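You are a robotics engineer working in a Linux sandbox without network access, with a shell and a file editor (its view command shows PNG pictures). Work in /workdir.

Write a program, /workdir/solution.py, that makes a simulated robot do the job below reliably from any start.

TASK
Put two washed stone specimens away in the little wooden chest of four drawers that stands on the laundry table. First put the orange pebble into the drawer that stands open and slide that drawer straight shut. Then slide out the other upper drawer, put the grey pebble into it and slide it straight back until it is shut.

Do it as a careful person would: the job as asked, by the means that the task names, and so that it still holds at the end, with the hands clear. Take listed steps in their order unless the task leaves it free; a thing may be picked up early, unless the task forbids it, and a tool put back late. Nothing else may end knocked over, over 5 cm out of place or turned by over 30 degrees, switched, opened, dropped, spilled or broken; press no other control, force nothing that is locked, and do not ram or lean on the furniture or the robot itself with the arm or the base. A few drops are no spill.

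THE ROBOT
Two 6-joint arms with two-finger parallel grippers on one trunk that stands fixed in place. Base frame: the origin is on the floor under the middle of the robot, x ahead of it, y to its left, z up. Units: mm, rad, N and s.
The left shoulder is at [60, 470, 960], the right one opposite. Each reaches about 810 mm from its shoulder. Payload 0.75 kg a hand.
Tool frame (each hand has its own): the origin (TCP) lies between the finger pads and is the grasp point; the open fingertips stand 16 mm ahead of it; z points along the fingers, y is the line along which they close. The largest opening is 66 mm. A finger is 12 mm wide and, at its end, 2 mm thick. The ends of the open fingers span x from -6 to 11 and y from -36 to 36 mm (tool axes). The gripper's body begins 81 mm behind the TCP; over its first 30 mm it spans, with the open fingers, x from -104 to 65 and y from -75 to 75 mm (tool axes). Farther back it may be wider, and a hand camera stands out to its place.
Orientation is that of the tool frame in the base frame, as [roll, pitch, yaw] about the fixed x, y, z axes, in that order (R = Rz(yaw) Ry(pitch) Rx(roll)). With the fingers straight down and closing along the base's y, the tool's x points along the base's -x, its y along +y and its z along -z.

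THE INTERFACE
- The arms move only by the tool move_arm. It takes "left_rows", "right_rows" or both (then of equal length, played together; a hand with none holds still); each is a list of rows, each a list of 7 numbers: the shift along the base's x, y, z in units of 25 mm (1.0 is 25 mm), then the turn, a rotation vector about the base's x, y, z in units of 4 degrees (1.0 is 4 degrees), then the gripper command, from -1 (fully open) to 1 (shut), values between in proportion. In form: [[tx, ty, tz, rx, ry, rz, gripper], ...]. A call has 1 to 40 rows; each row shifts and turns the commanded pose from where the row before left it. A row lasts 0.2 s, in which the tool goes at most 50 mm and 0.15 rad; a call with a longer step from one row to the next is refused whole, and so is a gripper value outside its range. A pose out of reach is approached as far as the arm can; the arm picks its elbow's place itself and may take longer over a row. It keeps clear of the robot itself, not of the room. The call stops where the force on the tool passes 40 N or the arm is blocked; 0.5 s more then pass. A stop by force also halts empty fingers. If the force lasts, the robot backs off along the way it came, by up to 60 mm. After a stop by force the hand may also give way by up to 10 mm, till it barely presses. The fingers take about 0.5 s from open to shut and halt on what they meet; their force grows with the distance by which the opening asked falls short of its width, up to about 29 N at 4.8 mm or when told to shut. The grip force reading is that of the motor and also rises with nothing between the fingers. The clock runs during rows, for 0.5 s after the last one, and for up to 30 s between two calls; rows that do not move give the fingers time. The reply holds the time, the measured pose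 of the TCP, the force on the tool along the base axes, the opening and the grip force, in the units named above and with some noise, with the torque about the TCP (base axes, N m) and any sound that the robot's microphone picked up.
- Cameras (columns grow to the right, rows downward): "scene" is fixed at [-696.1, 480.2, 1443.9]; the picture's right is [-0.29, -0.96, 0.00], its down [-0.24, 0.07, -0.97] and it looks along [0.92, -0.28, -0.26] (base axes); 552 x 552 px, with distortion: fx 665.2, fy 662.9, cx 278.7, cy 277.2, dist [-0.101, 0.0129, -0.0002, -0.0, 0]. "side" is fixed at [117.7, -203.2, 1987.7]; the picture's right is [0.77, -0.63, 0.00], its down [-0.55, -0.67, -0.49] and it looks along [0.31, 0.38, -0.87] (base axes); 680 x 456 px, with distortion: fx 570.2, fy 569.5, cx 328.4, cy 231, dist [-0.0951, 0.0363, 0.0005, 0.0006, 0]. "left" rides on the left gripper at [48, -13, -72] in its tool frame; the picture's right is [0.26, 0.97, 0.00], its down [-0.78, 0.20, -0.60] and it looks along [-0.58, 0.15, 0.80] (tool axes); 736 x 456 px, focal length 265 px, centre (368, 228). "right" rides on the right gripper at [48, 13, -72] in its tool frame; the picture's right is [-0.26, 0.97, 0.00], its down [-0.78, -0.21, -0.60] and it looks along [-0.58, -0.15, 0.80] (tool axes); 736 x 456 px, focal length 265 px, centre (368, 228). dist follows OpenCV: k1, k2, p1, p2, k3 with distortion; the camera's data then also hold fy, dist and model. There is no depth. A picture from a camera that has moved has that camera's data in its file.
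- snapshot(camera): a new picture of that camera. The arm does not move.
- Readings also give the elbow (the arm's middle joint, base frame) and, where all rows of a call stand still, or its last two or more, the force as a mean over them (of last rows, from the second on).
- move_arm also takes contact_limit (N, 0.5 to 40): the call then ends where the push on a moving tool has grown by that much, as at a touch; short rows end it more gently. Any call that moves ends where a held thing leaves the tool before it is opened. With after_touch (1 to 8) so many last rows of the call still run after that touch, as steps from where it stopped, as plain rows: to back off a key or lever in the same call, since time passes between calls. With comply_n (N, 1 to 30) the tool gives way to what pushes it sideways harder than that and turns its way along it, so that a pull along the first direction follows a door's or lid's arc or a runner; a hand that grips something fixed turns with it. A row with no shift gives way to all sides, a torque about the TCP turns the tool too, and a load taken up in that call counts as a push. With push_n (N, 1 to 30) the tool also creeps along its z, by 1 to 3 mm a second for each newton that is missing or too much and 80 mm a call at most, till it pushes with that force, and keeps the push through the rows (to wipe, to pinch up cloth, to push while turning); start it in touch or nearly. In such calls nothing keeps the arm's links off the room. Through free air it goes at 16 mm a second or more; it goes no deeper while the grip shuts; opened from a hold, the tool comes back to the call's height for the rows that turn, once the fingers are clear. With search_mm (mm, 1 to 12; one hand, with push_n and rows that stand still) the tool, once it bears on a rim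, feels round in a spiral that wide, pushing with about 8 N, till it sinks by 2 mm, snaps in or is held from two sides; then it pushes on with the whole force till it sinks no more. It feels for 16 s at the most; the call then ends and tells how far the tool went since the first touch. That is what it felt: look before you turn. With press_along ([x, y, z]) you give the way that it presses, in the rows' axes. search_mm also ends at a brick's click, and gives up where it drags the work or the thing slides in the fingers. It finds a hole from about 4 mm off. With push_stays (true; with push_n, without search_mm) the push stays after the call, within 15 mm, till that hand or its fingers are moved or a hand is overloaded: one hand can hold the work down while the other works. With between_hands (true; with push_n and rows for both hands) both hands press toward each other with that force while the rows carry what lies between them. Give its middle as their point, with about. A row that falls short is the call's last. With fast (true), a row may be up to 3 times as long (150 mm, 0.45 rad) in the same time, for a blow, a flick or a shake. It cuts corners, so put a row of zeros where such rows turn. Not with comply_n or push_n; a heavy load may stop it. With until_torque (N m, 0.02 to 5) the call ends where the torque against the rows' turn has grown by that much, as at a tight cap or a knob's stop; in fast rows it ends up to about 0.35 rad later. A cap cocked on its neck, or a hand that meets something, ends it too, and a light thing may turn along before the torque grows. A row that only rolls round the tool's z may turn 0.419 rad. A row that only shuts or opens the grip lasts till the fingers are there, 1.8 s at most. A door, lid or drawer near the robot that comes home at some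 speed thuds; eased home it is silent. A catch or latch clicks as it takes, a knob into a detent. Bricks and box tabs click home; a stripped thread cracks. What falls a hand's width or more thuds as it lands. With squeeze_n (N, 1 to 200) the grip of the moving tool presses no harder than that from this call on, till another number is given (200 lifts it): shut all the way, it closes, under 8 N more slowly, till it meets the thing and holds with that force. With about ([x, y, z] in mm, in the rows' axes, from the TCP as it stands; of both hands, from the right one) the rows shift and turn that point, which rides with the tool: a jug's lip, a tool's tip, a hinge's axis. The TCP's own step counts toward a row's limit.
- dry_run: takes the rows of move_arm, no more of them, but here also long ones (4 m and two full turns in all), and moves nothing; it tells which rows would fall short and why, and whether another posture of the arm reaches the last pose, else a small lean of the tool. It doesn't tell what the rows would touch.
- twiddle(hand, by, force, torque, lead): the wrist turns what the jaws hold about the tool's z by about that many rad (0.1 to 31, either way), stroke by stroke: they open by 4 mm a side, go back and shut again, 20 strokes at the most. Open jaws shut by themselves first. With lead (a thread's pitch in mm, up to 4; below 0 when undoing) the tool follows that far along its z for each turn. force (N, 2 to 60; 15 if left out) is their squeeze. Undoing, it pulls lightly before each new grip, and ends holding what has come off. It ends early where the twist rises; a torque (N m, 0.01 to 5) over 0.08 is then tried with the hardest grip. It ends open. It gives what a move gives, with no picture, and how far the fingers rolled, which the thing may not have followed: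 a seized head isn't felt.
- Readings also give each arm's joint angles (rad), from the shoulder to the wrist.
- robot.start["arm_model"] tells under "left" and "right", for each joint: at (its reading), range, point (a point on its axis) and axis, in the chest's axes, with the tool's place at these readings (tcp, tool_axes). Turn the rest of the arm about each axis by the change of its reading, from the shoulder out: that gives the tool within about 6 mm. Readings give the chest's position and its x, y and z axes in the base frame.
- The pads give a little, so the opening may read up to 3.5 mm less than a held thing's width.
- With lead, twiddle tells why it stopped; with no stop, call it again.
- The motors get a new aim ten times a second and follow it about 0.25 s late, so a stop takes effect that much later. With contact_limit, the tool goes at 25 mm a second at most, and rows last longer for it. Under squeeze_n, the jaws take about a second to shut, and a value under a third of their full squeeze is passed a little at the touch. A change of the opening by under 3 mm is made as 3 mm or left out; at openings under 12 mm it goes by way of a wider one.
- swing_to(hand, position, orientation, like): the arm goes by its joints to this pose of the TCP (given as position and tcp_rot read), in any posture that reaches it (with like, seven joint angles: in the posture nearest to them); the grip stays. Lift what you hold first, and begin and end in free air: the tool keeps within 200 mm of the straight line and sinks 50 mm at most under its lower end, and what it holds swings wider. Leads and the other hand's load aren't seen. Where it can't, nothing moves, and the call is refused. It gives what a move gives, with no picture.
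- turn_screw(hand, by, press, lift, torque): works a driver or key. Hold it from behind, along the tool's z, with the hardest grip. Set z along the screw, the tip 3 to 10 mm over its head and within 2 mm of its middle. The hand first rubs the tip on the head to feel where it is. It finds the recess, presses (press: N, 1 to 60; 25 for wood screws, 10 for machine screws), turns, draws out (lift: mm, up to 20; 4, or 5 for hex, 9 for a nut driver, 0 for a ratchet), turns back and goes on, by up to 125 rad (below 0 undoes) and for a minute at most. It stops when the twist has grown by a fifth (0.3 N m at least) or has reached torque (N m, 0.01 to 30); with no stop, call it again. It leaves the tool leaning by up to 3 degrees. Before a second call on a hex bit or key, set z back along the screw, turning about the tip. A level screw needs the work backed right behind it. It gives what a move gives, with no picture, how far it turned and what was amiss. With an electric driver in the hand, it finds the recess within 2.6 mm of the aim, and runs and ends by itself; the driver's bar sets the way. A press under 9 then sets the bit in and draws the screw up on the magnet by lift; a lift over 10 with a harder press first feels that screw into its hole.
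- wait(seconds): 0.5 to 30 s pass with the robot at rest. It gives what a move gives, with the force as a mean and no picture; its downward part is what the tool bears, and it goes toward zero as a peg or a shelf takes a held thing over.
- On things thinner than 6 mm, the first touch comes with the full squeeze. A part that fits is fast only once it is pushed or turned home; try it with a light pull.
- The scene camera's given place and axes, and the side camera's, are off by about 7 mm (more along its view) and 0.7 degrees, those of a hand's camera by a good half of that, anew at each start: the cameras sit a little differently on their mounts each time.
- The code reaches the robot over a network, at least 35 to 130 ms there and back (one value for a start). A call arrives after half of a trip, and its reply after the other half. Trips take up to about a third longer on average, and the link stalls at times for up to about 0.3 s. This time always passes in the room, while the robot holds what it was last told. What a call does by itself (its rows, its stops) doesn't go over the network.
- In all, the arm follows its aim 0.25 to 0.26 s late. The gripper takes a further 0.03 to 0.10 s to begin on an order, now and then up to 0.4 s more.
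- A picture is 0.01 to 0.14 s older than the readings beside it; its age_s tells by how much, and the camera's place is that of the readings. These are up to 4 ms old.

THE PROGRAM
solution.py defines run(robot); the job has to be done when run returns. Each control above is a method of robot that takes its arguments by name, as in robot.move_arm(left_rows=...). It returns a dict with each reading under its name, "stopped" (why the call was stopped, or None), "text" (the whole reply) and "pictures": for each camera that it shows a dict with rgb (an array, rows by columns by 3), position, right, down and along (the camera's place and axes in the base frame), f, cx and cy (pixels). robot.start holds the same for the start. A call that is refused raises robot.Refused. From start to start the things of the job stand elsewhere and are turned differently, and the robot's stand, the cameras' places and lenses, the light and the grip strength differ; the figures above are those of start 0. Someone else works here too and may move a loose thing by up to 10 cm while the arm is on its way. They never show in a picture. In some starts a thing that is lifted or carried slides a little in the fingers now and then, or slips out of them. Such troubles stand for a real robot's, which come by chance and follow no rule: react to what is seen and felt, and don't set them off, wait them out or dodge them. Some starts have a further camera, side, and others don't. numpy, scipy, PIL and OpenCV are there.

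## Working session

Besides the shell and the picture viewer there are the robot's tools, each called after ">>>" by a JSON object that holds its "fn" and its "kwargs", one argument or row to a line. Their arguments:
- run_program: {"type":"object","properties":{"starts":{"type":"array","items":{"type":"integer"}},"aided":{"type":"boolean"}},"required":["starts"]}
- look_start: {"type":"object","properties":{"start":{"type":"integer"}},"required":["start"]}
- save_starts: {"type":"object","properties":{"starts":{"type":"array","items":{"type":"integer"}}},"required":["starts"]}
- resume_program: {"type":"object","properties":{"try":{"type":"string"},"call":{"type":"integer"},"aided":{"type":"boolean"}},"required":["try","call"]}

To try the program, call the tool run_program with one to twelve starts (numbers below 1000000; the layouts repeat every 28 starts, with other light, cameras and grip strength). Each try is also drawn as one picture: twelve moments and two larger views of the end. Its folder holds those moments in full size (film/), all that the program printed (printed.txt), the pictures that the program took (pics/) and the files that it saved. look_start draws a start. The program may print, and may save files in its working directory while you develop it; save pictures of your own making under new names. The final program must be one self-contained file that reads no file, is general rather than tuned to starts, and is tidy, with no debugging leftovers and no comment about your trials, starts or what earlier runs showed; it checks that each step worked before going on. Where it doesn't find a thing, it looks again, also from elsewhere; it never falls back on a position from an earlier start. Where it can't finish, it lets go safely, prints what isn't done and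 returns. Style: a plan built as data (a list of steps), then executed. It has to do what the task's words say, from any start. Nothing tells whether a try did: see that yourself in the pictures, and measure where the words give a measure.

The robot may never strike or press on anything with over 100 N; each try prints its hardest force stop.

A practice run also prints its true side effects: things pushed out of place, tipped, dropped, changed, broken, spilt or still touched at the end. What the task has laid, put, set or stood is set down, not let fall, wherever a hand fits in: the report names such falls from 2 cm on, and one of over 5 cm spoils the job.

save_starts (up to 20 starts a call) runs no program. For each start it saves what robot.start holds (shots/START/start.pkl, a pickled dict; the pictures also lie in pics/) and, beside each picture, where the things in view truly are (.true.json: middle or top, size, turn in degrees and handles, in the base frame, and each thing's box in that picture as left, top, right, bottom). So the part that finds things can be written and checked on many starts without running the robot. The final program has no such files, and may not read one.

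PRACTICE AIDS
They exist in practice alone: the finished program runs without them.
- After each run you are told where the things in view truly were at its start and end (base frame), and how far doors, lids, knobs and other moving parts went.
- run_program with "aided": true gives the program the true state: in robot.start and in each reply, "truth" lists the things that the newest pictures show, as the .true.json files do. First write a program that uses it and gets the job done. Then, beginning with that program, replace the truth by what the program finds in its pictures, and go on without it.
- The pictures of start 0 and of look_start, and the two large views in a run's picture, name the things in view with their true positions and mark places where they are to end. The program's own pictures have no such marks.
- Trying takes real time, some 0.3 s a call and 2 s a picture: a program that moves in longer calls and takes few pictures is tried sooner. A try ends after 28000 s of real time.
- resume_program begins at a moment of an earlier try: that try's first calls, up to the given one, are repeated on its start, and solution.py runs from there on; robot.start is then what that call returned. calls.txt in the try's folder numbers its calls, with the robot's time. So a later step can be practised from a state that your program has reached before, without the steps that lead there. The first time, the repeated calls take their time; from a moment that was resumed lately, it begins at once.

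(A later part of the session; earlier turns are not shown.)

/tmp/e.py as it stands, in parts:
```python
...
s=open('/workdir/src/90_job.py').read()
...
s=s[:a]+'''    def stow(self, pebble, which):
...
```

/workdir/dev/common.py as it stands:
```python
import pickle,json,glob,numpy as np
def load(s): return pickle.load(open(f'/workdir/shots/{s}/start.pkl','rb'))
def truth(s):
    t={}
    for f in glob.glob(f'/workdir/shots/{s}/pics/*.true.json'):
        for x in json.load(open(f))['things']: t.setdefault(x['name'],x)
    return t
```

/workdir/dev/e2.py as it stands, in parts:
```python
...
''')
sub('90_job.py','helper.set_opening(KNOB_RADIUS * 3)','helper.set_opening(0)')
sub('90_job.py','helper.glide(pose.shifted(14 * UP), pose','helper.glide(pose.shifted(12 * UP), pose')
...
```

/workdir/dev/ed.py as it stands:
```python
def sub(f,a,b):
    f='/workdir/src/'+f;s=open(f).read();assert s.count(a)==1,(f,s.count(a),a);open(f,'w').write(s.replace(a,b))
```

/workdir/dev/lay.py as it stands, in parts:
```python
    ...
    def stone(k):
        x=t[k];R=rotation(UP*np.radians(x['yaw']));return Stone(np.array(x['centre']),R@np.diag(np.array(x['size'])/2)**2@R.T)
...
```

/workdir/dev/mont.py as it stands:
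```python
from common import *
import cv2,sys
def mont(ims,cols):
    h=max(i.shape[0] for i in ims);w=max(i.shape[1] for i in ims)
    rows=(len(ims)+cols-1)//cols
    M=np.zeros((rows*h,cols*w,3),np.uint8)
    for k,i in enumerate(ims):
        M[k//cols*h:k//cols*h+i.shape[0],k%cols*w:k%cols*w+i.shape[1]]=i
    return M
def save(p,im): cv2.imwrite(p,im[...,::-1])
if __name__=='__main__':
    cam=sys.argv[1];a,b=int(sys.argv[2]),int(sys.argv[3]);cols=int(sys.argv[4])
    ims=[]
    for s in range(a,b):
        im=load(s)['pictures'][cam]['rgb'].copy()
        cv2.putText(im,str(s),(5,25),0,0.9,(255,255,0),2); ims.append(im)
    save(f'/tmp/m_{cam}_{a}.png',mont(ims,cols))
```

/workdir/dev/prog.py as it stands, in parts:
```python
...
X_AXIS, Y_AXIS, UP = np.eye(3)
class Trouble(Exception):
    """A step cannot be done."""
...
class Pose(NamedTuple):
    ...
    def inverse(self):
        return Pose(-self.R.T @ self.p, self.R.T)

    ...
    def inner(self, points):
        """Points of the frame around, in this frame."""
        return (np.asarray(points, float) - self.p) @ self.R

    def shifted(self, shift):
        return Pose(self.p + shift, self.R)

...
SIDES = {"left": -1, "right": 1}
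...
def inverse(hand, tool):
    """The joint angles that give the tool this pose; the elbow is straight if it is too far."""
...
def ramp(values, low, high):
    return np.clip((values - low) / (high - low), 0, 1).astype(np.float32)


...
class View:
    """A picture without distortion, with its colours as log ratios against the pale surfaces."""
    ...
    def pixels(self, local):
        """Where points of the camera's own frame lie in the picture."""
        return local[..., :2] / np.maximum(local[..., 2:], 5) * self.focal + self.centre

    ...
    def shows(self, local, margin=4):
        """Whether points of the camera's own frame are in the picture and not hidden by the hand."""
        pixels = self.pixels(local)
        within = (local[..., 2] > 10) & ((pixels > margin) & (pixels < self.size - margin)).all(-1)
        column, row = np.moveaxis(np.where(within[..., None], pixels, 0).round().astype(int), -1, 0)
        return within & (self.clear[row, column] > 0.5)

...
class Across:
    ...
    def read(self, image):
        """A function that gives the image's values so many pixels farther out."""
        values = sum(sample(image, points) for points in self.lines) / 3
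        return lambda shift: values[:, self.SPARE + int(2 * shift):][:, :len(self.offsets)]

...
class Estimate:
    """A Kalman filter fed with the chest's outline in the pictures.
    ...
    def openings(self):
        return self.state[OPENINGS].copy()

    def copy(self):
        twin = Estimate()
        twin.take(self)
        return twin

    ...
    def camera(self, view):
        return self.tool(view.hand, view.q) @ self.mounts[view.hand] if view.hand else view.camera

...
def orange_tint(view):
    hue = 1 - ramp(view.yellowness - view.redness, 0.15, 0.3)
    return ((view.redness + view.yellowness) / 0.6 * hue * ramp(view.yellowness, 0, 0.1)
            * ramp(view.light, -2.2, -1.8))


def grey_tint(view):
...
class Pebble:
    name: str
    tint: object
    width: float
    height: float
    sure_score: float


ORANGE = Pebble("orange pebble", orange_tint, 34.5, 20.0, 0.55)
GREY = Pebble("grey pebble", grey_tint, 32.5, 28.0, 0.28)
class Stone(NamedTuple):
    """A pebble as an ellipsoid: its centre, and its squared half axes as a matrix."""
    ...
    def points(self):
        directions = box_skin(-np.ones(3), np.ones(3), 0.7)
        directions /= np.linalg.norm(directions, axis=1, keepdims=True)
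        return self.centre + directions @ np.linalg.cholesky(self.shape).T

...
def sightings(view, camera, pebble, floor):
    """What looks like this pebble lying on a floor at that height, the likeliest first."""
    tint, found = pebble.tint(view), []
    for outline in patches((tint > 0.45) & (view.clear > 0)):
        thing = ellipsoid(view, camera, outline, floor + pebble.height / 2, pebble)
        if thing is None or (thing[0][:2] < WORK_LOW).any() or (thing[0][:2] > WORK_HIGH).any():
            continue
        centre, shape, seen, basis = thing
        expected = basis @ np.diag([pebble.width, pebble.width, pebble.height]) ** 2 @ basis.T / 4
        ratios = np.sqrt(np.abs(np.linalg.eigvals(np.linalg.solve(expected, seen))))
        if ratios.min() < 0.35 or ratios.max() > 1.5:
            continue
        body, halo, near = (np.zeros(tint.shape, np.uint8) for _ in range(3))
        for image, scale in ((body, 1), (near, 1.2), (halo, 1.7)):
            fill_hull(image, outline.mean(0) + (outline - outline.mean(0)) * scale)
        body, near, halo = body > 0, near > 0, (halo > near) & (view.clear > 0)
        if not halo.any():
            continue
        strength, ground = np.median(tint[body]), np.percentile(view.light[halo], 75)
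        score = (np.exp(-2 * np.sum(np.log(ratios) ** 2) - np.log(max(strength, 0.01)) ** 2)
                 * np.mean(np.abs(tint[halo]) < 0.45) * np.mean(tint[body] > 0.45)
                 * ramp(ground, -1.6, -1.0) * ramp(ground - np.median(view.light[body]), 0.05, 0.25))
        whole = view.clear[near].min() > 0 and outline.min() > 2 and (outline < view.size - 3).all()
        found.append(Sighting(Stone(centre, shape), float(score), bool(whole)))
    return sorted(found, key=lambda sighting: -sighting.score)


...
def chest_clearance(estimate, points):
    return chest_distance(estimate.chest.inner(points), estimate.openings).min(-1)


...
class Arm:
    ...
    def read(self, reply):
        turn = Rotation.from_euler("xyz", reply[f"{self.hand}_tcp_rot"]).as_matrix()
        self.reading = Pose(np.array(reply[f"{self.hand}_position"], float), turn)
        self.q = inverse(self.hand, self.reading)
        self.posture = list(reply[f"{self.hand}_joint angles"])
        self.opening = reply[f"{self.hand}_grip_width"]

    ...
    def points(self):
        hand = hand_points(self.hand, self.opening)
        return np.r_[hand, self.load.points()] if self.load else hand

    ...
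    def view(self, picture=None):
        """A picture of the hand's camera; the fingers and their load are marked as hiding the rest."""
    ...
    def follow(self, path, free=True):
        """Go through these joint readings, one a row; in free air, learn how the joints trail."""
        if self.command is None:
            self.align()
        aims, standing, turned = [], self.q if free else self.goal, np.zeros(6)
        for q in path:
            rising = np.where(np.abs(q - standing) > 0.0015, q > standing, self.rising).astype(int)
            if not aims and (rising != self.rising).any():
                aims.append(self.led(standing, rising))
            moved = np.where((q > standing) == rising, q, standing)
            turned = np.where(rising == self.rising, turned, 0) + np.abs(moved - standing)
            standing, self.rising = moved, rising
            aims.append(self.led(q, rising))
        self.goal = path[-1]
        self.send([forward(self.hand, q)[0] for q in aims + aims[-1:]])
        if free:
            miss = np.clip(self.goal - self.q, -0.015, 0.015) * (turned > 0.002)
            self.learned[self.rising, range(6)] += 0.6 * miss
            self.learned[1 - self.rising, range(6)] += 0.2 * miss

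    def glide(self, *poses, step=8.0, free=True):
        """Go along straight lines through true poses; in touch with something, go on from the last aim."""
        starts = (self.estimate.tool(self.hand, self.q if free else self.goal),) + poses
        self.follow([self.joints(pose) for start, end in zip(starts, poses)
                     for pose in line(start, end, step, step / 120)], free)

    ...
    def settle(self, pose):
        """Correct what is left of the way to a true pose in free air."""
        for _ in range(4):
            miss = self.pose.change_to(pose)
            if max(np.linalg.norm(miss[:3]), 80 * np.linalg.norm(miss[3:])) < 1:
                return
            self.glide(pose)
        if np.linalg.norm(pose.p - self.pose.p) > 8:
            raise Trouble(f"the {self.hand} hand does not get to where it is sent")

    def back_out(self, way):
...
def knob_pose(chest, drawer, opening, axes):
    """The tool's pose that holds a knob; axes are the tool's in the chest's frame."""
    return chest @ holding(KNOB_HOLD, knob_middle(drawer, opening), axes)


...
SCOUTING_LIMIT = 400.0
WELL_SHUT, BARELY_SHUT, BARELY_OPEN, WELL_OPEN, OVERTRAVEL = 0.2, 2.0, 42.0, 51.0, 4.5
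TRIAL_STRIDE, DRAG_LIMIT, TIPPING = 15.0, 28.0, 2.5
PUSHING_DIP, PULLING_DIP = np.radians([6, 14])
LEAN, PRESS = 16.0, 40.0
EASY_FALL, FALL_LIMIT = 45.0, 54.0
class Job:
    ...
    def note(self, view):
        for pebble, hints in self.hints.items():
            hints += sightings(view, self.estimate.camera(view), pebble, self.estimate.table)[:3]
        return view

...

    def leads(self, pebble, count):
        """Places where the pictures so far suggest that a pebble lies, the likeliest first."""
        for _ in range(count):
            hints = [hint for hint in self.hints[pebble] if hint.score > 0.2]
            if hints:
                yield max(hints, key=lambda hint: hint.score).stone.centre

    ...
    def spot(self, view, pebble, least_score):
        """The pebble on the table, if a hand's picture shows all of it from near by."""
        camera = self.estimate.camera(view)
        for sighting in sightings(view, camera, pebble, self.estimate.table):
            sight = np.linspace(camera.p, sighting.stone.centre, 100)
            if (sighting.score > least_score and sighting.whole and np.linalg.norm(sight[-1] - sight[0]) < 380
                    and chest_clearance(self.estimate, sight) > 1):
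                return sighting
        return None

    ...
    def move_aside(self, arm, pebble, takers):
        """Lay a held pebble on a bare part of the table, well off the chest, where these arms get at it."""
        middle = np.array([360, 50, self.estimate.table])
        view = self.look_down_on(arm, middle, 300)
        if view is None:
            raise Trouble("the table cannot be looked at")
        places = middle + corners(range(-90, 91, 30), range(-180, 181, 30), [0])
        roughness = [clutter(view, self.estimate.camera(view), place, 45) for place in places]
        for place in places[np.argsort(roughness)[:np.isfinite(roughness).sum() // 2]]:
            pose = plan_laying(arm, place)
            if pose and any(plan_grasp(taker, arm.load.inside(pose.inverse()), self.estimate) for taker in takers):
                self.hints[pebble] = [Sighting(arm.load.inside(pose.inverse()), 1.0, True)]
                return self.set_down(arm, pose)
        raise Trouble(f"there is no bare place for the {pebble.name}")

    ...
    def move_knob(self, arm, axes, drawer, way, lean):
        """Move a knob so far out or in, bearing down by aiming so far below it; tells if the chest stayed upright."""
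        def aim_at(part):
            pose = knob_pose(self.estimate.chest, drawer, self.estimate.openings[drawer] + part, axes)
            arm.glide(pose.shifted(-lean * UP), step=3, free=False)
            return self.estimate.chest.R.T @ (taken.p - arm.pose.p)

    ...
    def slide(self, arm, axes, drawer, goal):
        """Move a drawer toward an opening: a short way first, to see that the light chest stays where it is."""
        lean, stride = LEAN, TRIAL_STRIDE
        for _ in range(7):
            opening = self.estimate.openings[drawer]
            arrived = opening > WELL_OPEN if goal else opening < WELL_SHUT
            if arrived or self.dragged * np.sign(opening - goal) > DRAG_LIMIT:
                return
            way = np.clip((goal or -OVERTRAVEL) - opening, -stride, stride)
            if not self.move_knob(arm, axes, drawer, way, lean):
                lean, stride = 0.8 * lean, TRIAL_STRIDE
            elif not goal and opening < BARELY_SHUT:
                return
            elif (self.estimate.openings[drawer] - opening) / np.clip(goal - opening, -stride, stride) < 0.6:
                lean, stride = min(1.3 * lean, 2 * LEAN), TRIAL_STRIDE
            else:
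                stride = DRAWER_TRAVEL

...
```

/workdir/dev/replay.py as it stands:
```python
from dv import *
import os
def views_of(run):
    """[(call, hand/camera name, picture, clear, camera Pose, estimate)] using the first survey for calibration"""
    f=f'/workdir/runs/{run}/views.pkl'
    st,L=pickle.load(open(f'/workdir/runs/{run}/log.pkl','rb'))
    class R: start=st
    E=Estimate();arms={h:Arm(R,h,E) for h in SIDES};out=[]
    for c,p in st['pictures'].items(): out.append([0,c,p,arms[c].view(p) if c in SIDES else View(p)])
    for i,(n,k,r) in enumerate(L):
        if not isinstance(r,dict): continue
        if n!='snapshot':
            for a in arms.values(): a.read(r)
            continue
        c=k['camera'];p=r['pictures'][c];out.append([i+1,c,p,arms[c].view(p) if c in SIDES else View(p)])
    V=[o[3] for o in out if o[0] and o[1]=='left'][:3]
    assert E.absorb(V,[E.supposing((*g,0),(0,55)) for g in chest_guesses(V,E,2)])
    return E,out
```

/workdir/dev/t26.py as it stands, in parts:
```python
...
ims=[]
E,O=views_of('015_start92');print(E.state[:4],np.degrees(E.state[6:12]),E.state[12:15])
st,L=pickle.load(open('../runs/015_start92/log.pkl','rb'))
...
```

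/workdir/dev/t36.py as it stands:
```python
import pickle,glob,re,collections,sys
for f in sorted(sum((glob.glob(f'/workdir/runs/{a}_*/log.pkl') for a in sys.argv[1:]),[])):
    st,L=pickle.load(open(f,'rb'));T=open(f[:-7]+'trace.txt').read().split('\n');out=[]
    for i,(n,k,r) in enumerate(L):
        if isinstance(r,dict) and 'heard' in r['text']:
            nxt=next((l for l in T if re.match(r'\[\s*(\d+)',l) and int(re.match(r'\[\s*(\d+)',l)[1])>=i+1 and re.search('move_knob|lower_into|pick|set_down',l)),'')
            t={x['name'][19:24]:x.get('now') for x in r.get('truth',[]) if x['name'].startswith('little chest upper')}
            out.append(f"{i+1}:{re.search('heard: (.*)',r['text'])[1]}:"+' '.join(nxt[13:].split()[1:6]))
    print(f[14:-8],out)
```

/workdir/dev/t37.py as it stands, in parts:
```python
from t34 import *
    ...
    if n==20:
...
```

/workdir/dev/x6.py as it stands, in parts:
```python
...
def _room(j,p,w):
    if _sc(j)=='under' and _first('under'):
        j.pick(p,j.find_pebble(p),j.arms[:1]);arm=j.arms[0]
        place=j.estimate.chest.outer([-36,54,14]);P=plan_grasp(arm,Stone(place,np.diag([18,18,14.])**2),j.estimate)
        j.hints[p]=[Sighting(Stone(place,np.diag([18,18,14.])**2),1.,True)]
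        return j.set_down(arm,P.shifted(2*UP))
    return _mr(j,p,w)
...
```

```bash
cd /workdir && python3 - <<'E'
import sys; sys.path.insert(0,'dev')
from ed import sub
sub('50_finding.py',"""    hue = 1 - ramp(view.yellowness - view.redness, 0.15, 0.3)
    return""","""    redness_of_wood = 0.44 * (1 - np.exp(-view.yellowness / 0.51))
    hue = ramp(view.redness - redness_of_wood, -0.04, 0.02)
    return""")
sub('50_finding.py','orange_tint, 34.5, 20.0, 0.55)','orange_tint, 34.5, 20.0, 0.58)')
sub('50_finding.py',"""    score: float
    whole: bool
""","""    score: float
    whole: bool
    eye: np.ndarray
""")
sub('50_finding.py',"float(score), bool(whole)))","float(score), bool(whole), camera.p))")
sub('70_arm.py',"""            miss = np.clip(self.goal - self.q, -0.015, 0.015) * (turned > 0.002)
""","""            miss = (self.goal - self.q) * (turned > 0.002)
            miss /= max(1, np.abs(miss).max() / 0.015)
""")
sub('70_arm.py',"""> 8:
            raise Trouble(f"the {self.hand} hand does not get""","""> 8:
            self.learned[:] = 0
            raise Trouble(f"the {self.hand} hand does not get""")
J='90_job.py'
sub(J,"LEAN, PRESS = 16.0, 40.0","PULLING_LEAN, PUSHING_LEAN, MOST_LEAN, PRESS = 16.0, 20.0, 30.0, 40.0")
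sub(J,"WELL_SHUT, BARELY_SHUT, BARELY_OPEN, WELL_OPEN, OVERTRAVEL = 0.2, 2.0, 42.0, 51.0, 4.5",
      "WELL_SHUT, BARELY_SHUT, NEARLY_SHUT, BARELY_OPEN, WELL_OPEN, OVERTRAVEL = 0.2, 2.0, 5.0, 42.0, 51.0, 4.5")
sub(J,"""pebble, self.estimate.table)[:3]
""","""pebble, self.estimate.table)
""")
sub(J,"""    def leads(self, pebble, count):""","""    def clear_of_chest(self, sighting):
        \"\"\"Whether the line of sight misses the chest, parts of which may look like a pebble.\"\"\"
        return chest_clearance(self.estimate, np.linspace(sighting.eye, sighting.stone.centre, 200)) > 1

    def leads(self, pebble, count):""")
sub(J,"if hint.score > 0.2]","if hint.score > 0.2 and self.clear_of_chest(hint)]")
sub(J,"""        camera = self.estimate.camera(view)
        for sighting in sightings(view, camera, pebble, self.estimate.table):
            sight = np.linspace(camera.p, sighting.stone.centre, 100)
            if (sighting.score > least_score and sighting.whole and np.linalg.norm(sight[-1] - sight[0]) < 380
                    and chest_clearance(self.estimate, sight) > 1):
""","""        for sighting in sightings(view, self.estimate.camera(view), pebble, self.estimate.table):
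            near = np.linalg.norm(sighting.stone.centre - sighting.eye) < 380
            if sighting.score > least_score and sighting.whole and near and self.clear_of_chest(sighting):
""")
sub(J,"pose.inverse()), 1.0, True)]","pose.inverse()), 1.0, True, pose.p)]")
sub(J,"""            pose = knob_pose(self.estimate.chest, drawer, self.estimate.openings[drawer] + part, axes)
            arm.glide(pose.shifted(-lean * UP), step=3, free=False)
""","""            opening = self.estimate.openings[drawer] + part
            easing_home = part < -1 and opening < NEARLY_SHUT
            pose = knob_pose(self.estimate.chest, drawer, opening, axes).shifted(-lean * UP)
            arm.glide(pose, step=1 if easing_home else 3, free=False)
""")
sub(J,"lean, stride = LEAN, TRIAL_STRIDE\n","lean, stride = PULLING_LEAN if goal else PUSHING_LEAN, TRIAL_STRIDE\n")
sub(J,"""            if not self.move_knob(arm, axes, drawer, way, lean):
""","""            if not goal and opening < NEARLY_SHUT:
                lean = MOST_LEAN
            if not self.move_knob(arm, axes, drawer, way, lean):
""")
sub(J,"min(1.3 * lean, 2 * LEAN)","min(1.3 * lean, MOST_LEAN)")
E
sed -i 's/1\.,True)\]/1.,True,place)]/' dev/x6.py
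python3 dev/build.py trace log && awk 'length>120{print FILENAME": "FNR}' src/*.py; grep -n "LEAN" dev/prog.py; cd dev && python3 t37.py | head -8 | cut -c1-150
```

```text
1168:PULLING_LEAN, PUSHING_LEAN, MOST_LEAN, PRESS = 16.0, 20.0, 30.0, 40.0
1531:        lean, stride = PULLING_LEAN if goal else PUSHING_LEAN, TRIAL_STRIDE
1539:                lean = MOST_LEAN
1545:                lean, stride = min(1.3 * lean, MOST_LEAN), TRIAL_STRIDE
True
[567.8 113.4 900.9] yaw -0.7 [-0.2 55. ] err [ 0.  -0.3  0.   1.7 -0.1  2.3] [-0.   0.  -0.9] sd o [0.4 0.4]
14 [(array([422.6,  84.8, 910.9]), 0.93, True, np.float64(103.9)), (array([649.6, -23.3, 910.9]), 0.26, True, np.float64(-11.9))]
17 [(array([424. ,  84.7, 910.9]), 0.93, True, np.float64(54.5))]
20 [(array([422.2,  84.6, 910.9]), 0.87, True, np.float64(103.6))]
23 [(array([422.6,  84.8, 910.9]), 0.93, True, np.float64(103.0)), (array([646. , -18.8, 910.9]), 0.26, True, np.float64(-12.6))]
26 [(array([422.6,  84.9, 910.9]), 0.93, True, np.float64(101.9))]
29 [(array([424.4,  84.3, 910.9]), 0.9, True, np.float64(50.1))]
```

```bash
cd /workdir && for f in runs/01[5679]_*/trace.txt; do echo -n "$(echo $f | cut -c6-17 | tr -d '/tr'): "; grep "spot  view grey" $f | sed -E 's/.*pebble (0\.[0-9]+) => (.*s([01]\.[0-9]+)|None).*/\1:\3/; s/^0\.10:/n/; s/^0\.[0-9]+:/F/' | tr '\n' ' '; echo; done
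```

```text
015_sa100: F0.70 F0.69 n0.67 n0.66 
015_sa103: F0.75 F0.70 n0.63 n0.61 
015_sa105: F F0.64 F0.65 n0.46 n0.41 
015_sa108: F0.61 F0.62 n0.65 n0.11 
015_sa86: F0.75 F0.78 n0.80 n0.78 
015_sa89: F0.49 F0.49 n0.51 n F F0.50 n0.51 n F F F F F0.50 n0.51 n F F F F F0.47 n0.50 n F F F F F0.47 n0.50 n F F F F F0.47 n0.51 n F F F F F0.49 n0.52 n0.19 
015_sa91: F0.62 F0.61 n0.56 n0.54 
015_sa92: 
015_sa94: F0.82 F0.81 n0.77 n0.81 
015_sa95: F0.76 F0.75 n0.75 n0.76 
015_sa96: F0.63 F0.62 n0.56 n0.45 
015_sa97: F0.72 F0.68 n0.81 n0.71 
016_sa12: F0.38 n0.34 n F F0.57 F0.43 n0.36 n0.31 
016_sa16: F0.75 F0.77 n0.72 n0.77 F F F F F F F F F 
016_sa17: F0.74 n0.76 n0.77 F0.37 F0.77 n0.34 n F0.78 n0.37 n F0.83 n0.85 n0.83 
016_sa22: F0.70 F0.70 n0.65 n0.57 
016_sa23: F0.69 F0.69 n0.66 n0.41 
016_sa25: F0.85 F0.84 n0.81 n0.81 
017_sa1: F0.50 F0.56 n0.52 n F0.51 n0.51 n F0.54 n0.55 n 
017_sa11: F0.79 F0.82 n F0.83 n0.78 n0.79 
017_sa14: F0.78 F0.73 n0.65 n0.59 F0.75 F0.62 n0.22 n F0.62 n0.13 n F0.71 n0.72 n0.72 
017_sa26: F0.71 F0.72 n0.75 n0.70 
017_sa27: F0.83 F0.80 n0.78 n0.79 F0.82 n0.80 n0.80 
017_sa7: F0.74 F0.68 n F0.79 n0.58 n0.55 
019_sa134: F0.65 F0.65 n0.69 n0.56 
019_sa560: F0.59 F0.60 n0.66 n0.71 
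019_sa883: F0.82 F0.84 n0.82 n0.83 
019_sa934: F0.77 F0.76 n0.68 n0.65 
```

```bash
cd /workdir/dev && cat > t42.py <<'E'
from replay import *
import glob,re
out=[]
for d in sorted(glob.glob('/workdir/runs/01[5679]_*')):
    run=d.split('/')[-1]
    if run in('015_start92',): continue
    E,V=views_of(run);T=open(d+'/trace.txt').read()
    m=re.search(r'\[\s*(\d+)[^\n]*?open_to \w+ 0 ',T[T.index('> pick  grey'):]);first=int(m[1])
    f=[np.array(x[0].split(),float) for x in re.findall(r'spot  view grey pebble 0.[23]\d => stone\[([^\]]*)\]\S*\s*\S*\s*\S*\]s(\S+)',T)][0]
    spots={int(x) for x in re.findall(r'\[\s*(\d+)[^\n]*spot  view grey',T)}
    items=[(c,h,p,np.packbits(v.clear>0),tuple(E.camera(v)),c<first) for c,h,p,v in V if h in SIDES and (c in spots or c<12 or c%4==0)]
    out.append((run,E.state.copy(),f,items));print(run,f,len(items),flush=True)
pickle.dump(out,open('grey.pkl','wb'))
E
timeout 500 python3 t42.py >/dev/null; cat > t43.py <<'E'
from dv import *
D=pickle.load(open('grey.pkl','rb'));R=[]
for run,state,centre,items in D:
    E=Estimate();E.state=state
    for c,h,p,cl,cam,before in items:
        if not before or h!='left' or not c: continue
        v=View(p);v.clear=np.unpackbits(cl)[:v.clear.size].reshape(v.clear.shape).astype(np.float32);cam=Pose(*cam)
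        loc=cam.inner(Stone(centre,np.diag([22,22,16.])**2).points())
        if np.linalg.norm(cam.p-centre)<300 and v.shows(loc).all() and chest_clearance(E,np.linspace(cam.p,centre,100))>20:
            t=[s for s in sightings(v,cam,GREY,E.table) if np.linalg.norm(s.stone.centre-centre)<25]
            u=v.pixels(cam.inner(centre)).astype(int);cr=lambda im:np.pad(im,((60,60),(60,60),(0,0)))[u[1]:u[1]+120,u[0]:u[0]+120]
            g=grey_tint(v);im=np.vstack([cr(p['rgb']),cr(np.dstack([(g>.45)*255,np.clip(g*150+60,0,255),np.clip(g*150+60,0,255)]).astype(np.uint8))]).copy()
            sc=t[0].score if t else 0;err=np.linalg.norm(t[0].stone.centre-centre) if t else 0
            cv2.putText(im,f'{run[9:]} {sc:.2f} e{err:.0f}',(2,12),0,.4,(255,255,0));R.append((sc,run,im))
R.sort(key=lambda r:r[0]);seen={};L=[]
for sc,run,im in R:
    seen[run]=seen.get(run,0)+1
    if seen[run]<=3: L.append(im)
print(len(R),np.percentile([r[0] for r in R],[5,10,25,50]))
save('out.png',mont(L[:33],11))
E
python3 t43.py
```

```text
133 [0.  0.3 0.5 0.7]
```

View /workdir/dev/out.png

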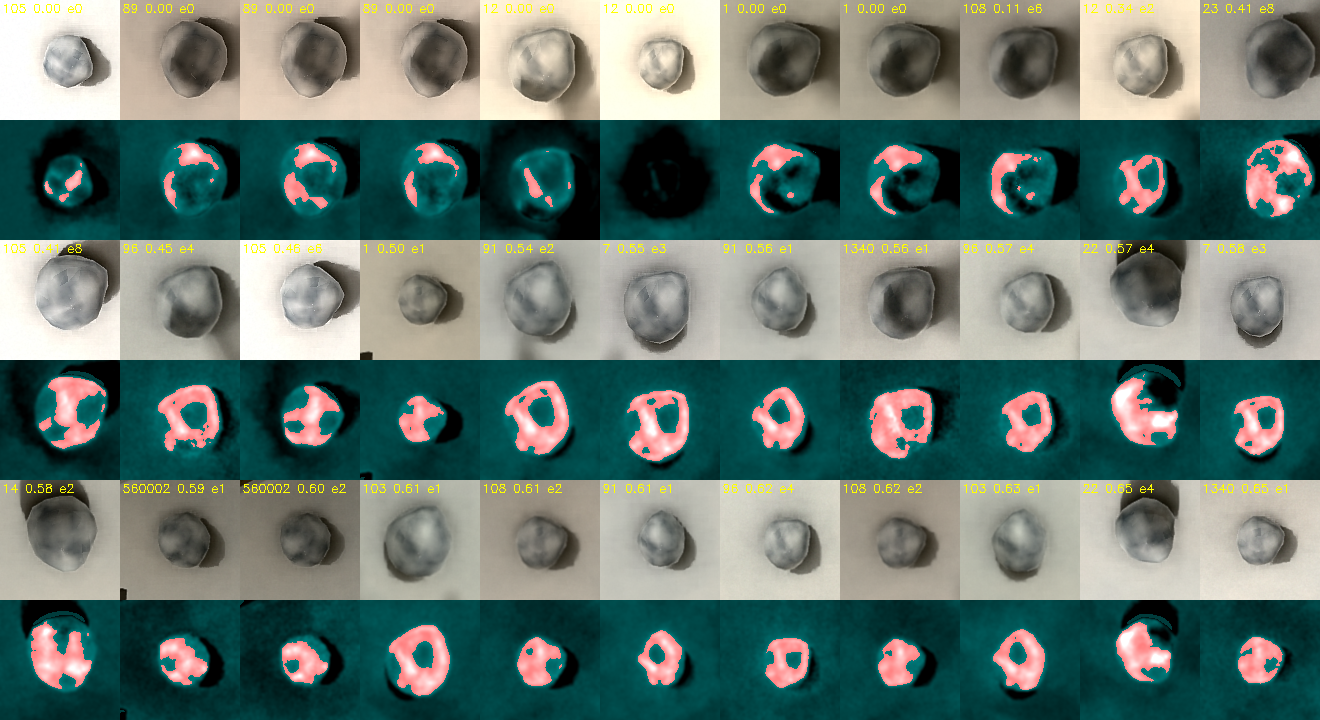

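```bash
cd /workdir/dev && cat > t44.py <<'E'
from dv import *
import dataclasses
np.set_printoptions(precision=2)
D=pickle.load(open('grey.pkl','rb'))
def mk(gain,k=0.06,clip=250):
    def f(view):
        blueness=-view.redness-view.yellowness-k*view.light
        exposed=view.top<clip
        usable=exposed&(view.light>-1.6)&(np.abs(blueness)<0.3)&(view.clear>0)
        blueness=blueness-(np.median(blueness[usable]) if usable.any() else 0)
        small=np.where(usable,np.clip(128+400*blueness,0,255),128).astype(np.uint8)[::4,::4]
        ground=cv2.resize(cv2.medianBlur(small,41).astype(np.float32),tuple(view.size))
        excess=np.clip(blueness-(ground-128)/400,-0.05,1)*exposed
        return cv2.GaussianBlur(excess.astype(np.float32),(0,0),1.0)/0.12*(view.light>-1.8)*gain
    return f
VAR={'old':grey_tint,'clip':mk(1),'clip1.6':mk(1.6),'k.1':mk(1,.1),'k.1 1.5':mk(1.5,.1)}
res={k:[] for k in VAR};fal={k:[] for k in VAR}
for run,state,centre,items in D:
    E=Estimate();E.state=state
    for c,h,p,cl,cam,before in items:
        v=View(p);v.clear=np.unpackbits(cl)[:v.clear.size].reshape(v.clear.shape).astype(np.float32);cam=Pose(*cam)
        v.top=cv2.GaussianBlur(p['rgb'].max(2).astype(np.float32),(0,0),.7)
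        loc=cam.inner(Stone(centre,np.diag([22,22,16.])**2).points())
        vis=before and h=='left' and c and np.linalg.norm(cam.p-centre)<300 and v.shows(loc).all() and chest_clearance(E,np.linspace(cam.p,centre,100))>20
        if not before: continue
        for k,f in VAR.items():
            S=[s for s in sightings(v,cam,dataclasses.replace(GREY,tint=f),E.table) if chest_clearance(E,np.linspace(cam.p,s.stone.centre,100))>1]
            t=[s for s in S if np.linalg.norm(s.stone.centre-centre)<(25 if vis else 60)]
            if vis: res[k].append((t[0].score,np.linalg.norm(t[0].stone.centre-centre),np.linalg.norm(cam.p-centre)) if t else (0,0,np.linalg.norm(cam.p-centre)))
            fal[k]+=[(round(s.score,2),run[9:],c,h[0],s.stone.centre[:2].round(),'NEAR'*int(s.whole and np.linalg.norm(cam.p-s.stone.centre)<380)) for s in S if not any(s is x for x in t) and s.score>.1]
pickle.dump((res,fal),open('t44.pkl','wb'))
for k in VAR:
    r=np.array(res[k]);far=r[:,2]>185
    print(k,'far',far.sum(),np.percentile(r[far,0],[0,3,10,50]),'near',np.percentile(r[~far,0],[0,3,10,50]),'err',np.percentile(r[:,1],[50,90,100]),'false>.2',sum(x[0]>.2 for x in fal[k]),'\n   ',sorted([x for x in fal[k] if x[-1]],key=lambda x:-x[0])[:4])
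E
timeout 570 python3 t44.py | sed 's/array//g'
```

```text
old far 65 [0.   0.35 0.49 0.7 ] near [0.   0.   0.04 0.62] err [2.08 5.66 8.04] false>.2 0 
    [(0.14, '27', 140, 'l', ([540.,  86.]), 'NEAR')]
clip far 65 [0.47 0.48 0.51 0.72] near [0.   0.   0.06 0.65] err [2.09 5.65 7.83] false>.2 1 
    [(0.13, '27', 140, 'l', ([540.,  85.]), 'NEAR')]
clip1.6 far 65 [0.   0.76 0.79 0.86] near [0.3  0.32 0.4  0.83] err [2.62 5.22 7.92] false>.2 3 
    [(0.16, '97', 11, 'l', ([ 478., -274.]), 'NEAR'), (0.16, '11', 88, 'r', ([547.,  54.]), 'NEAR'), (0.15, '100', 76, 'r', ([533., 223.]), 'NEAR')]
k.1 far 65 [0.69 0.7  0.72 0.84] near [0.34 0.44 0.55 0.8 ] err [2.51 5.76 7.88] false>.2 1 
    []
k.1 1.5 far 65 [0.   0.81 0.85 0.9 ] near [0.47 0.53 0.79 0.89] err [2.17 5.79 8.08] false>.2 7 
    [(0.35, '100', 76, 'r', ([534., 217.]), 'NEAR'), (0.3, '27', 159, 'l', ([390., 272.]), 'NEAR'), (0.17, '1', 88, 'r', ([533.,  68.]), 'NEAR'), (0.17, '27', 161, 'l', ([365., 254.]), 'NEAR')]
```

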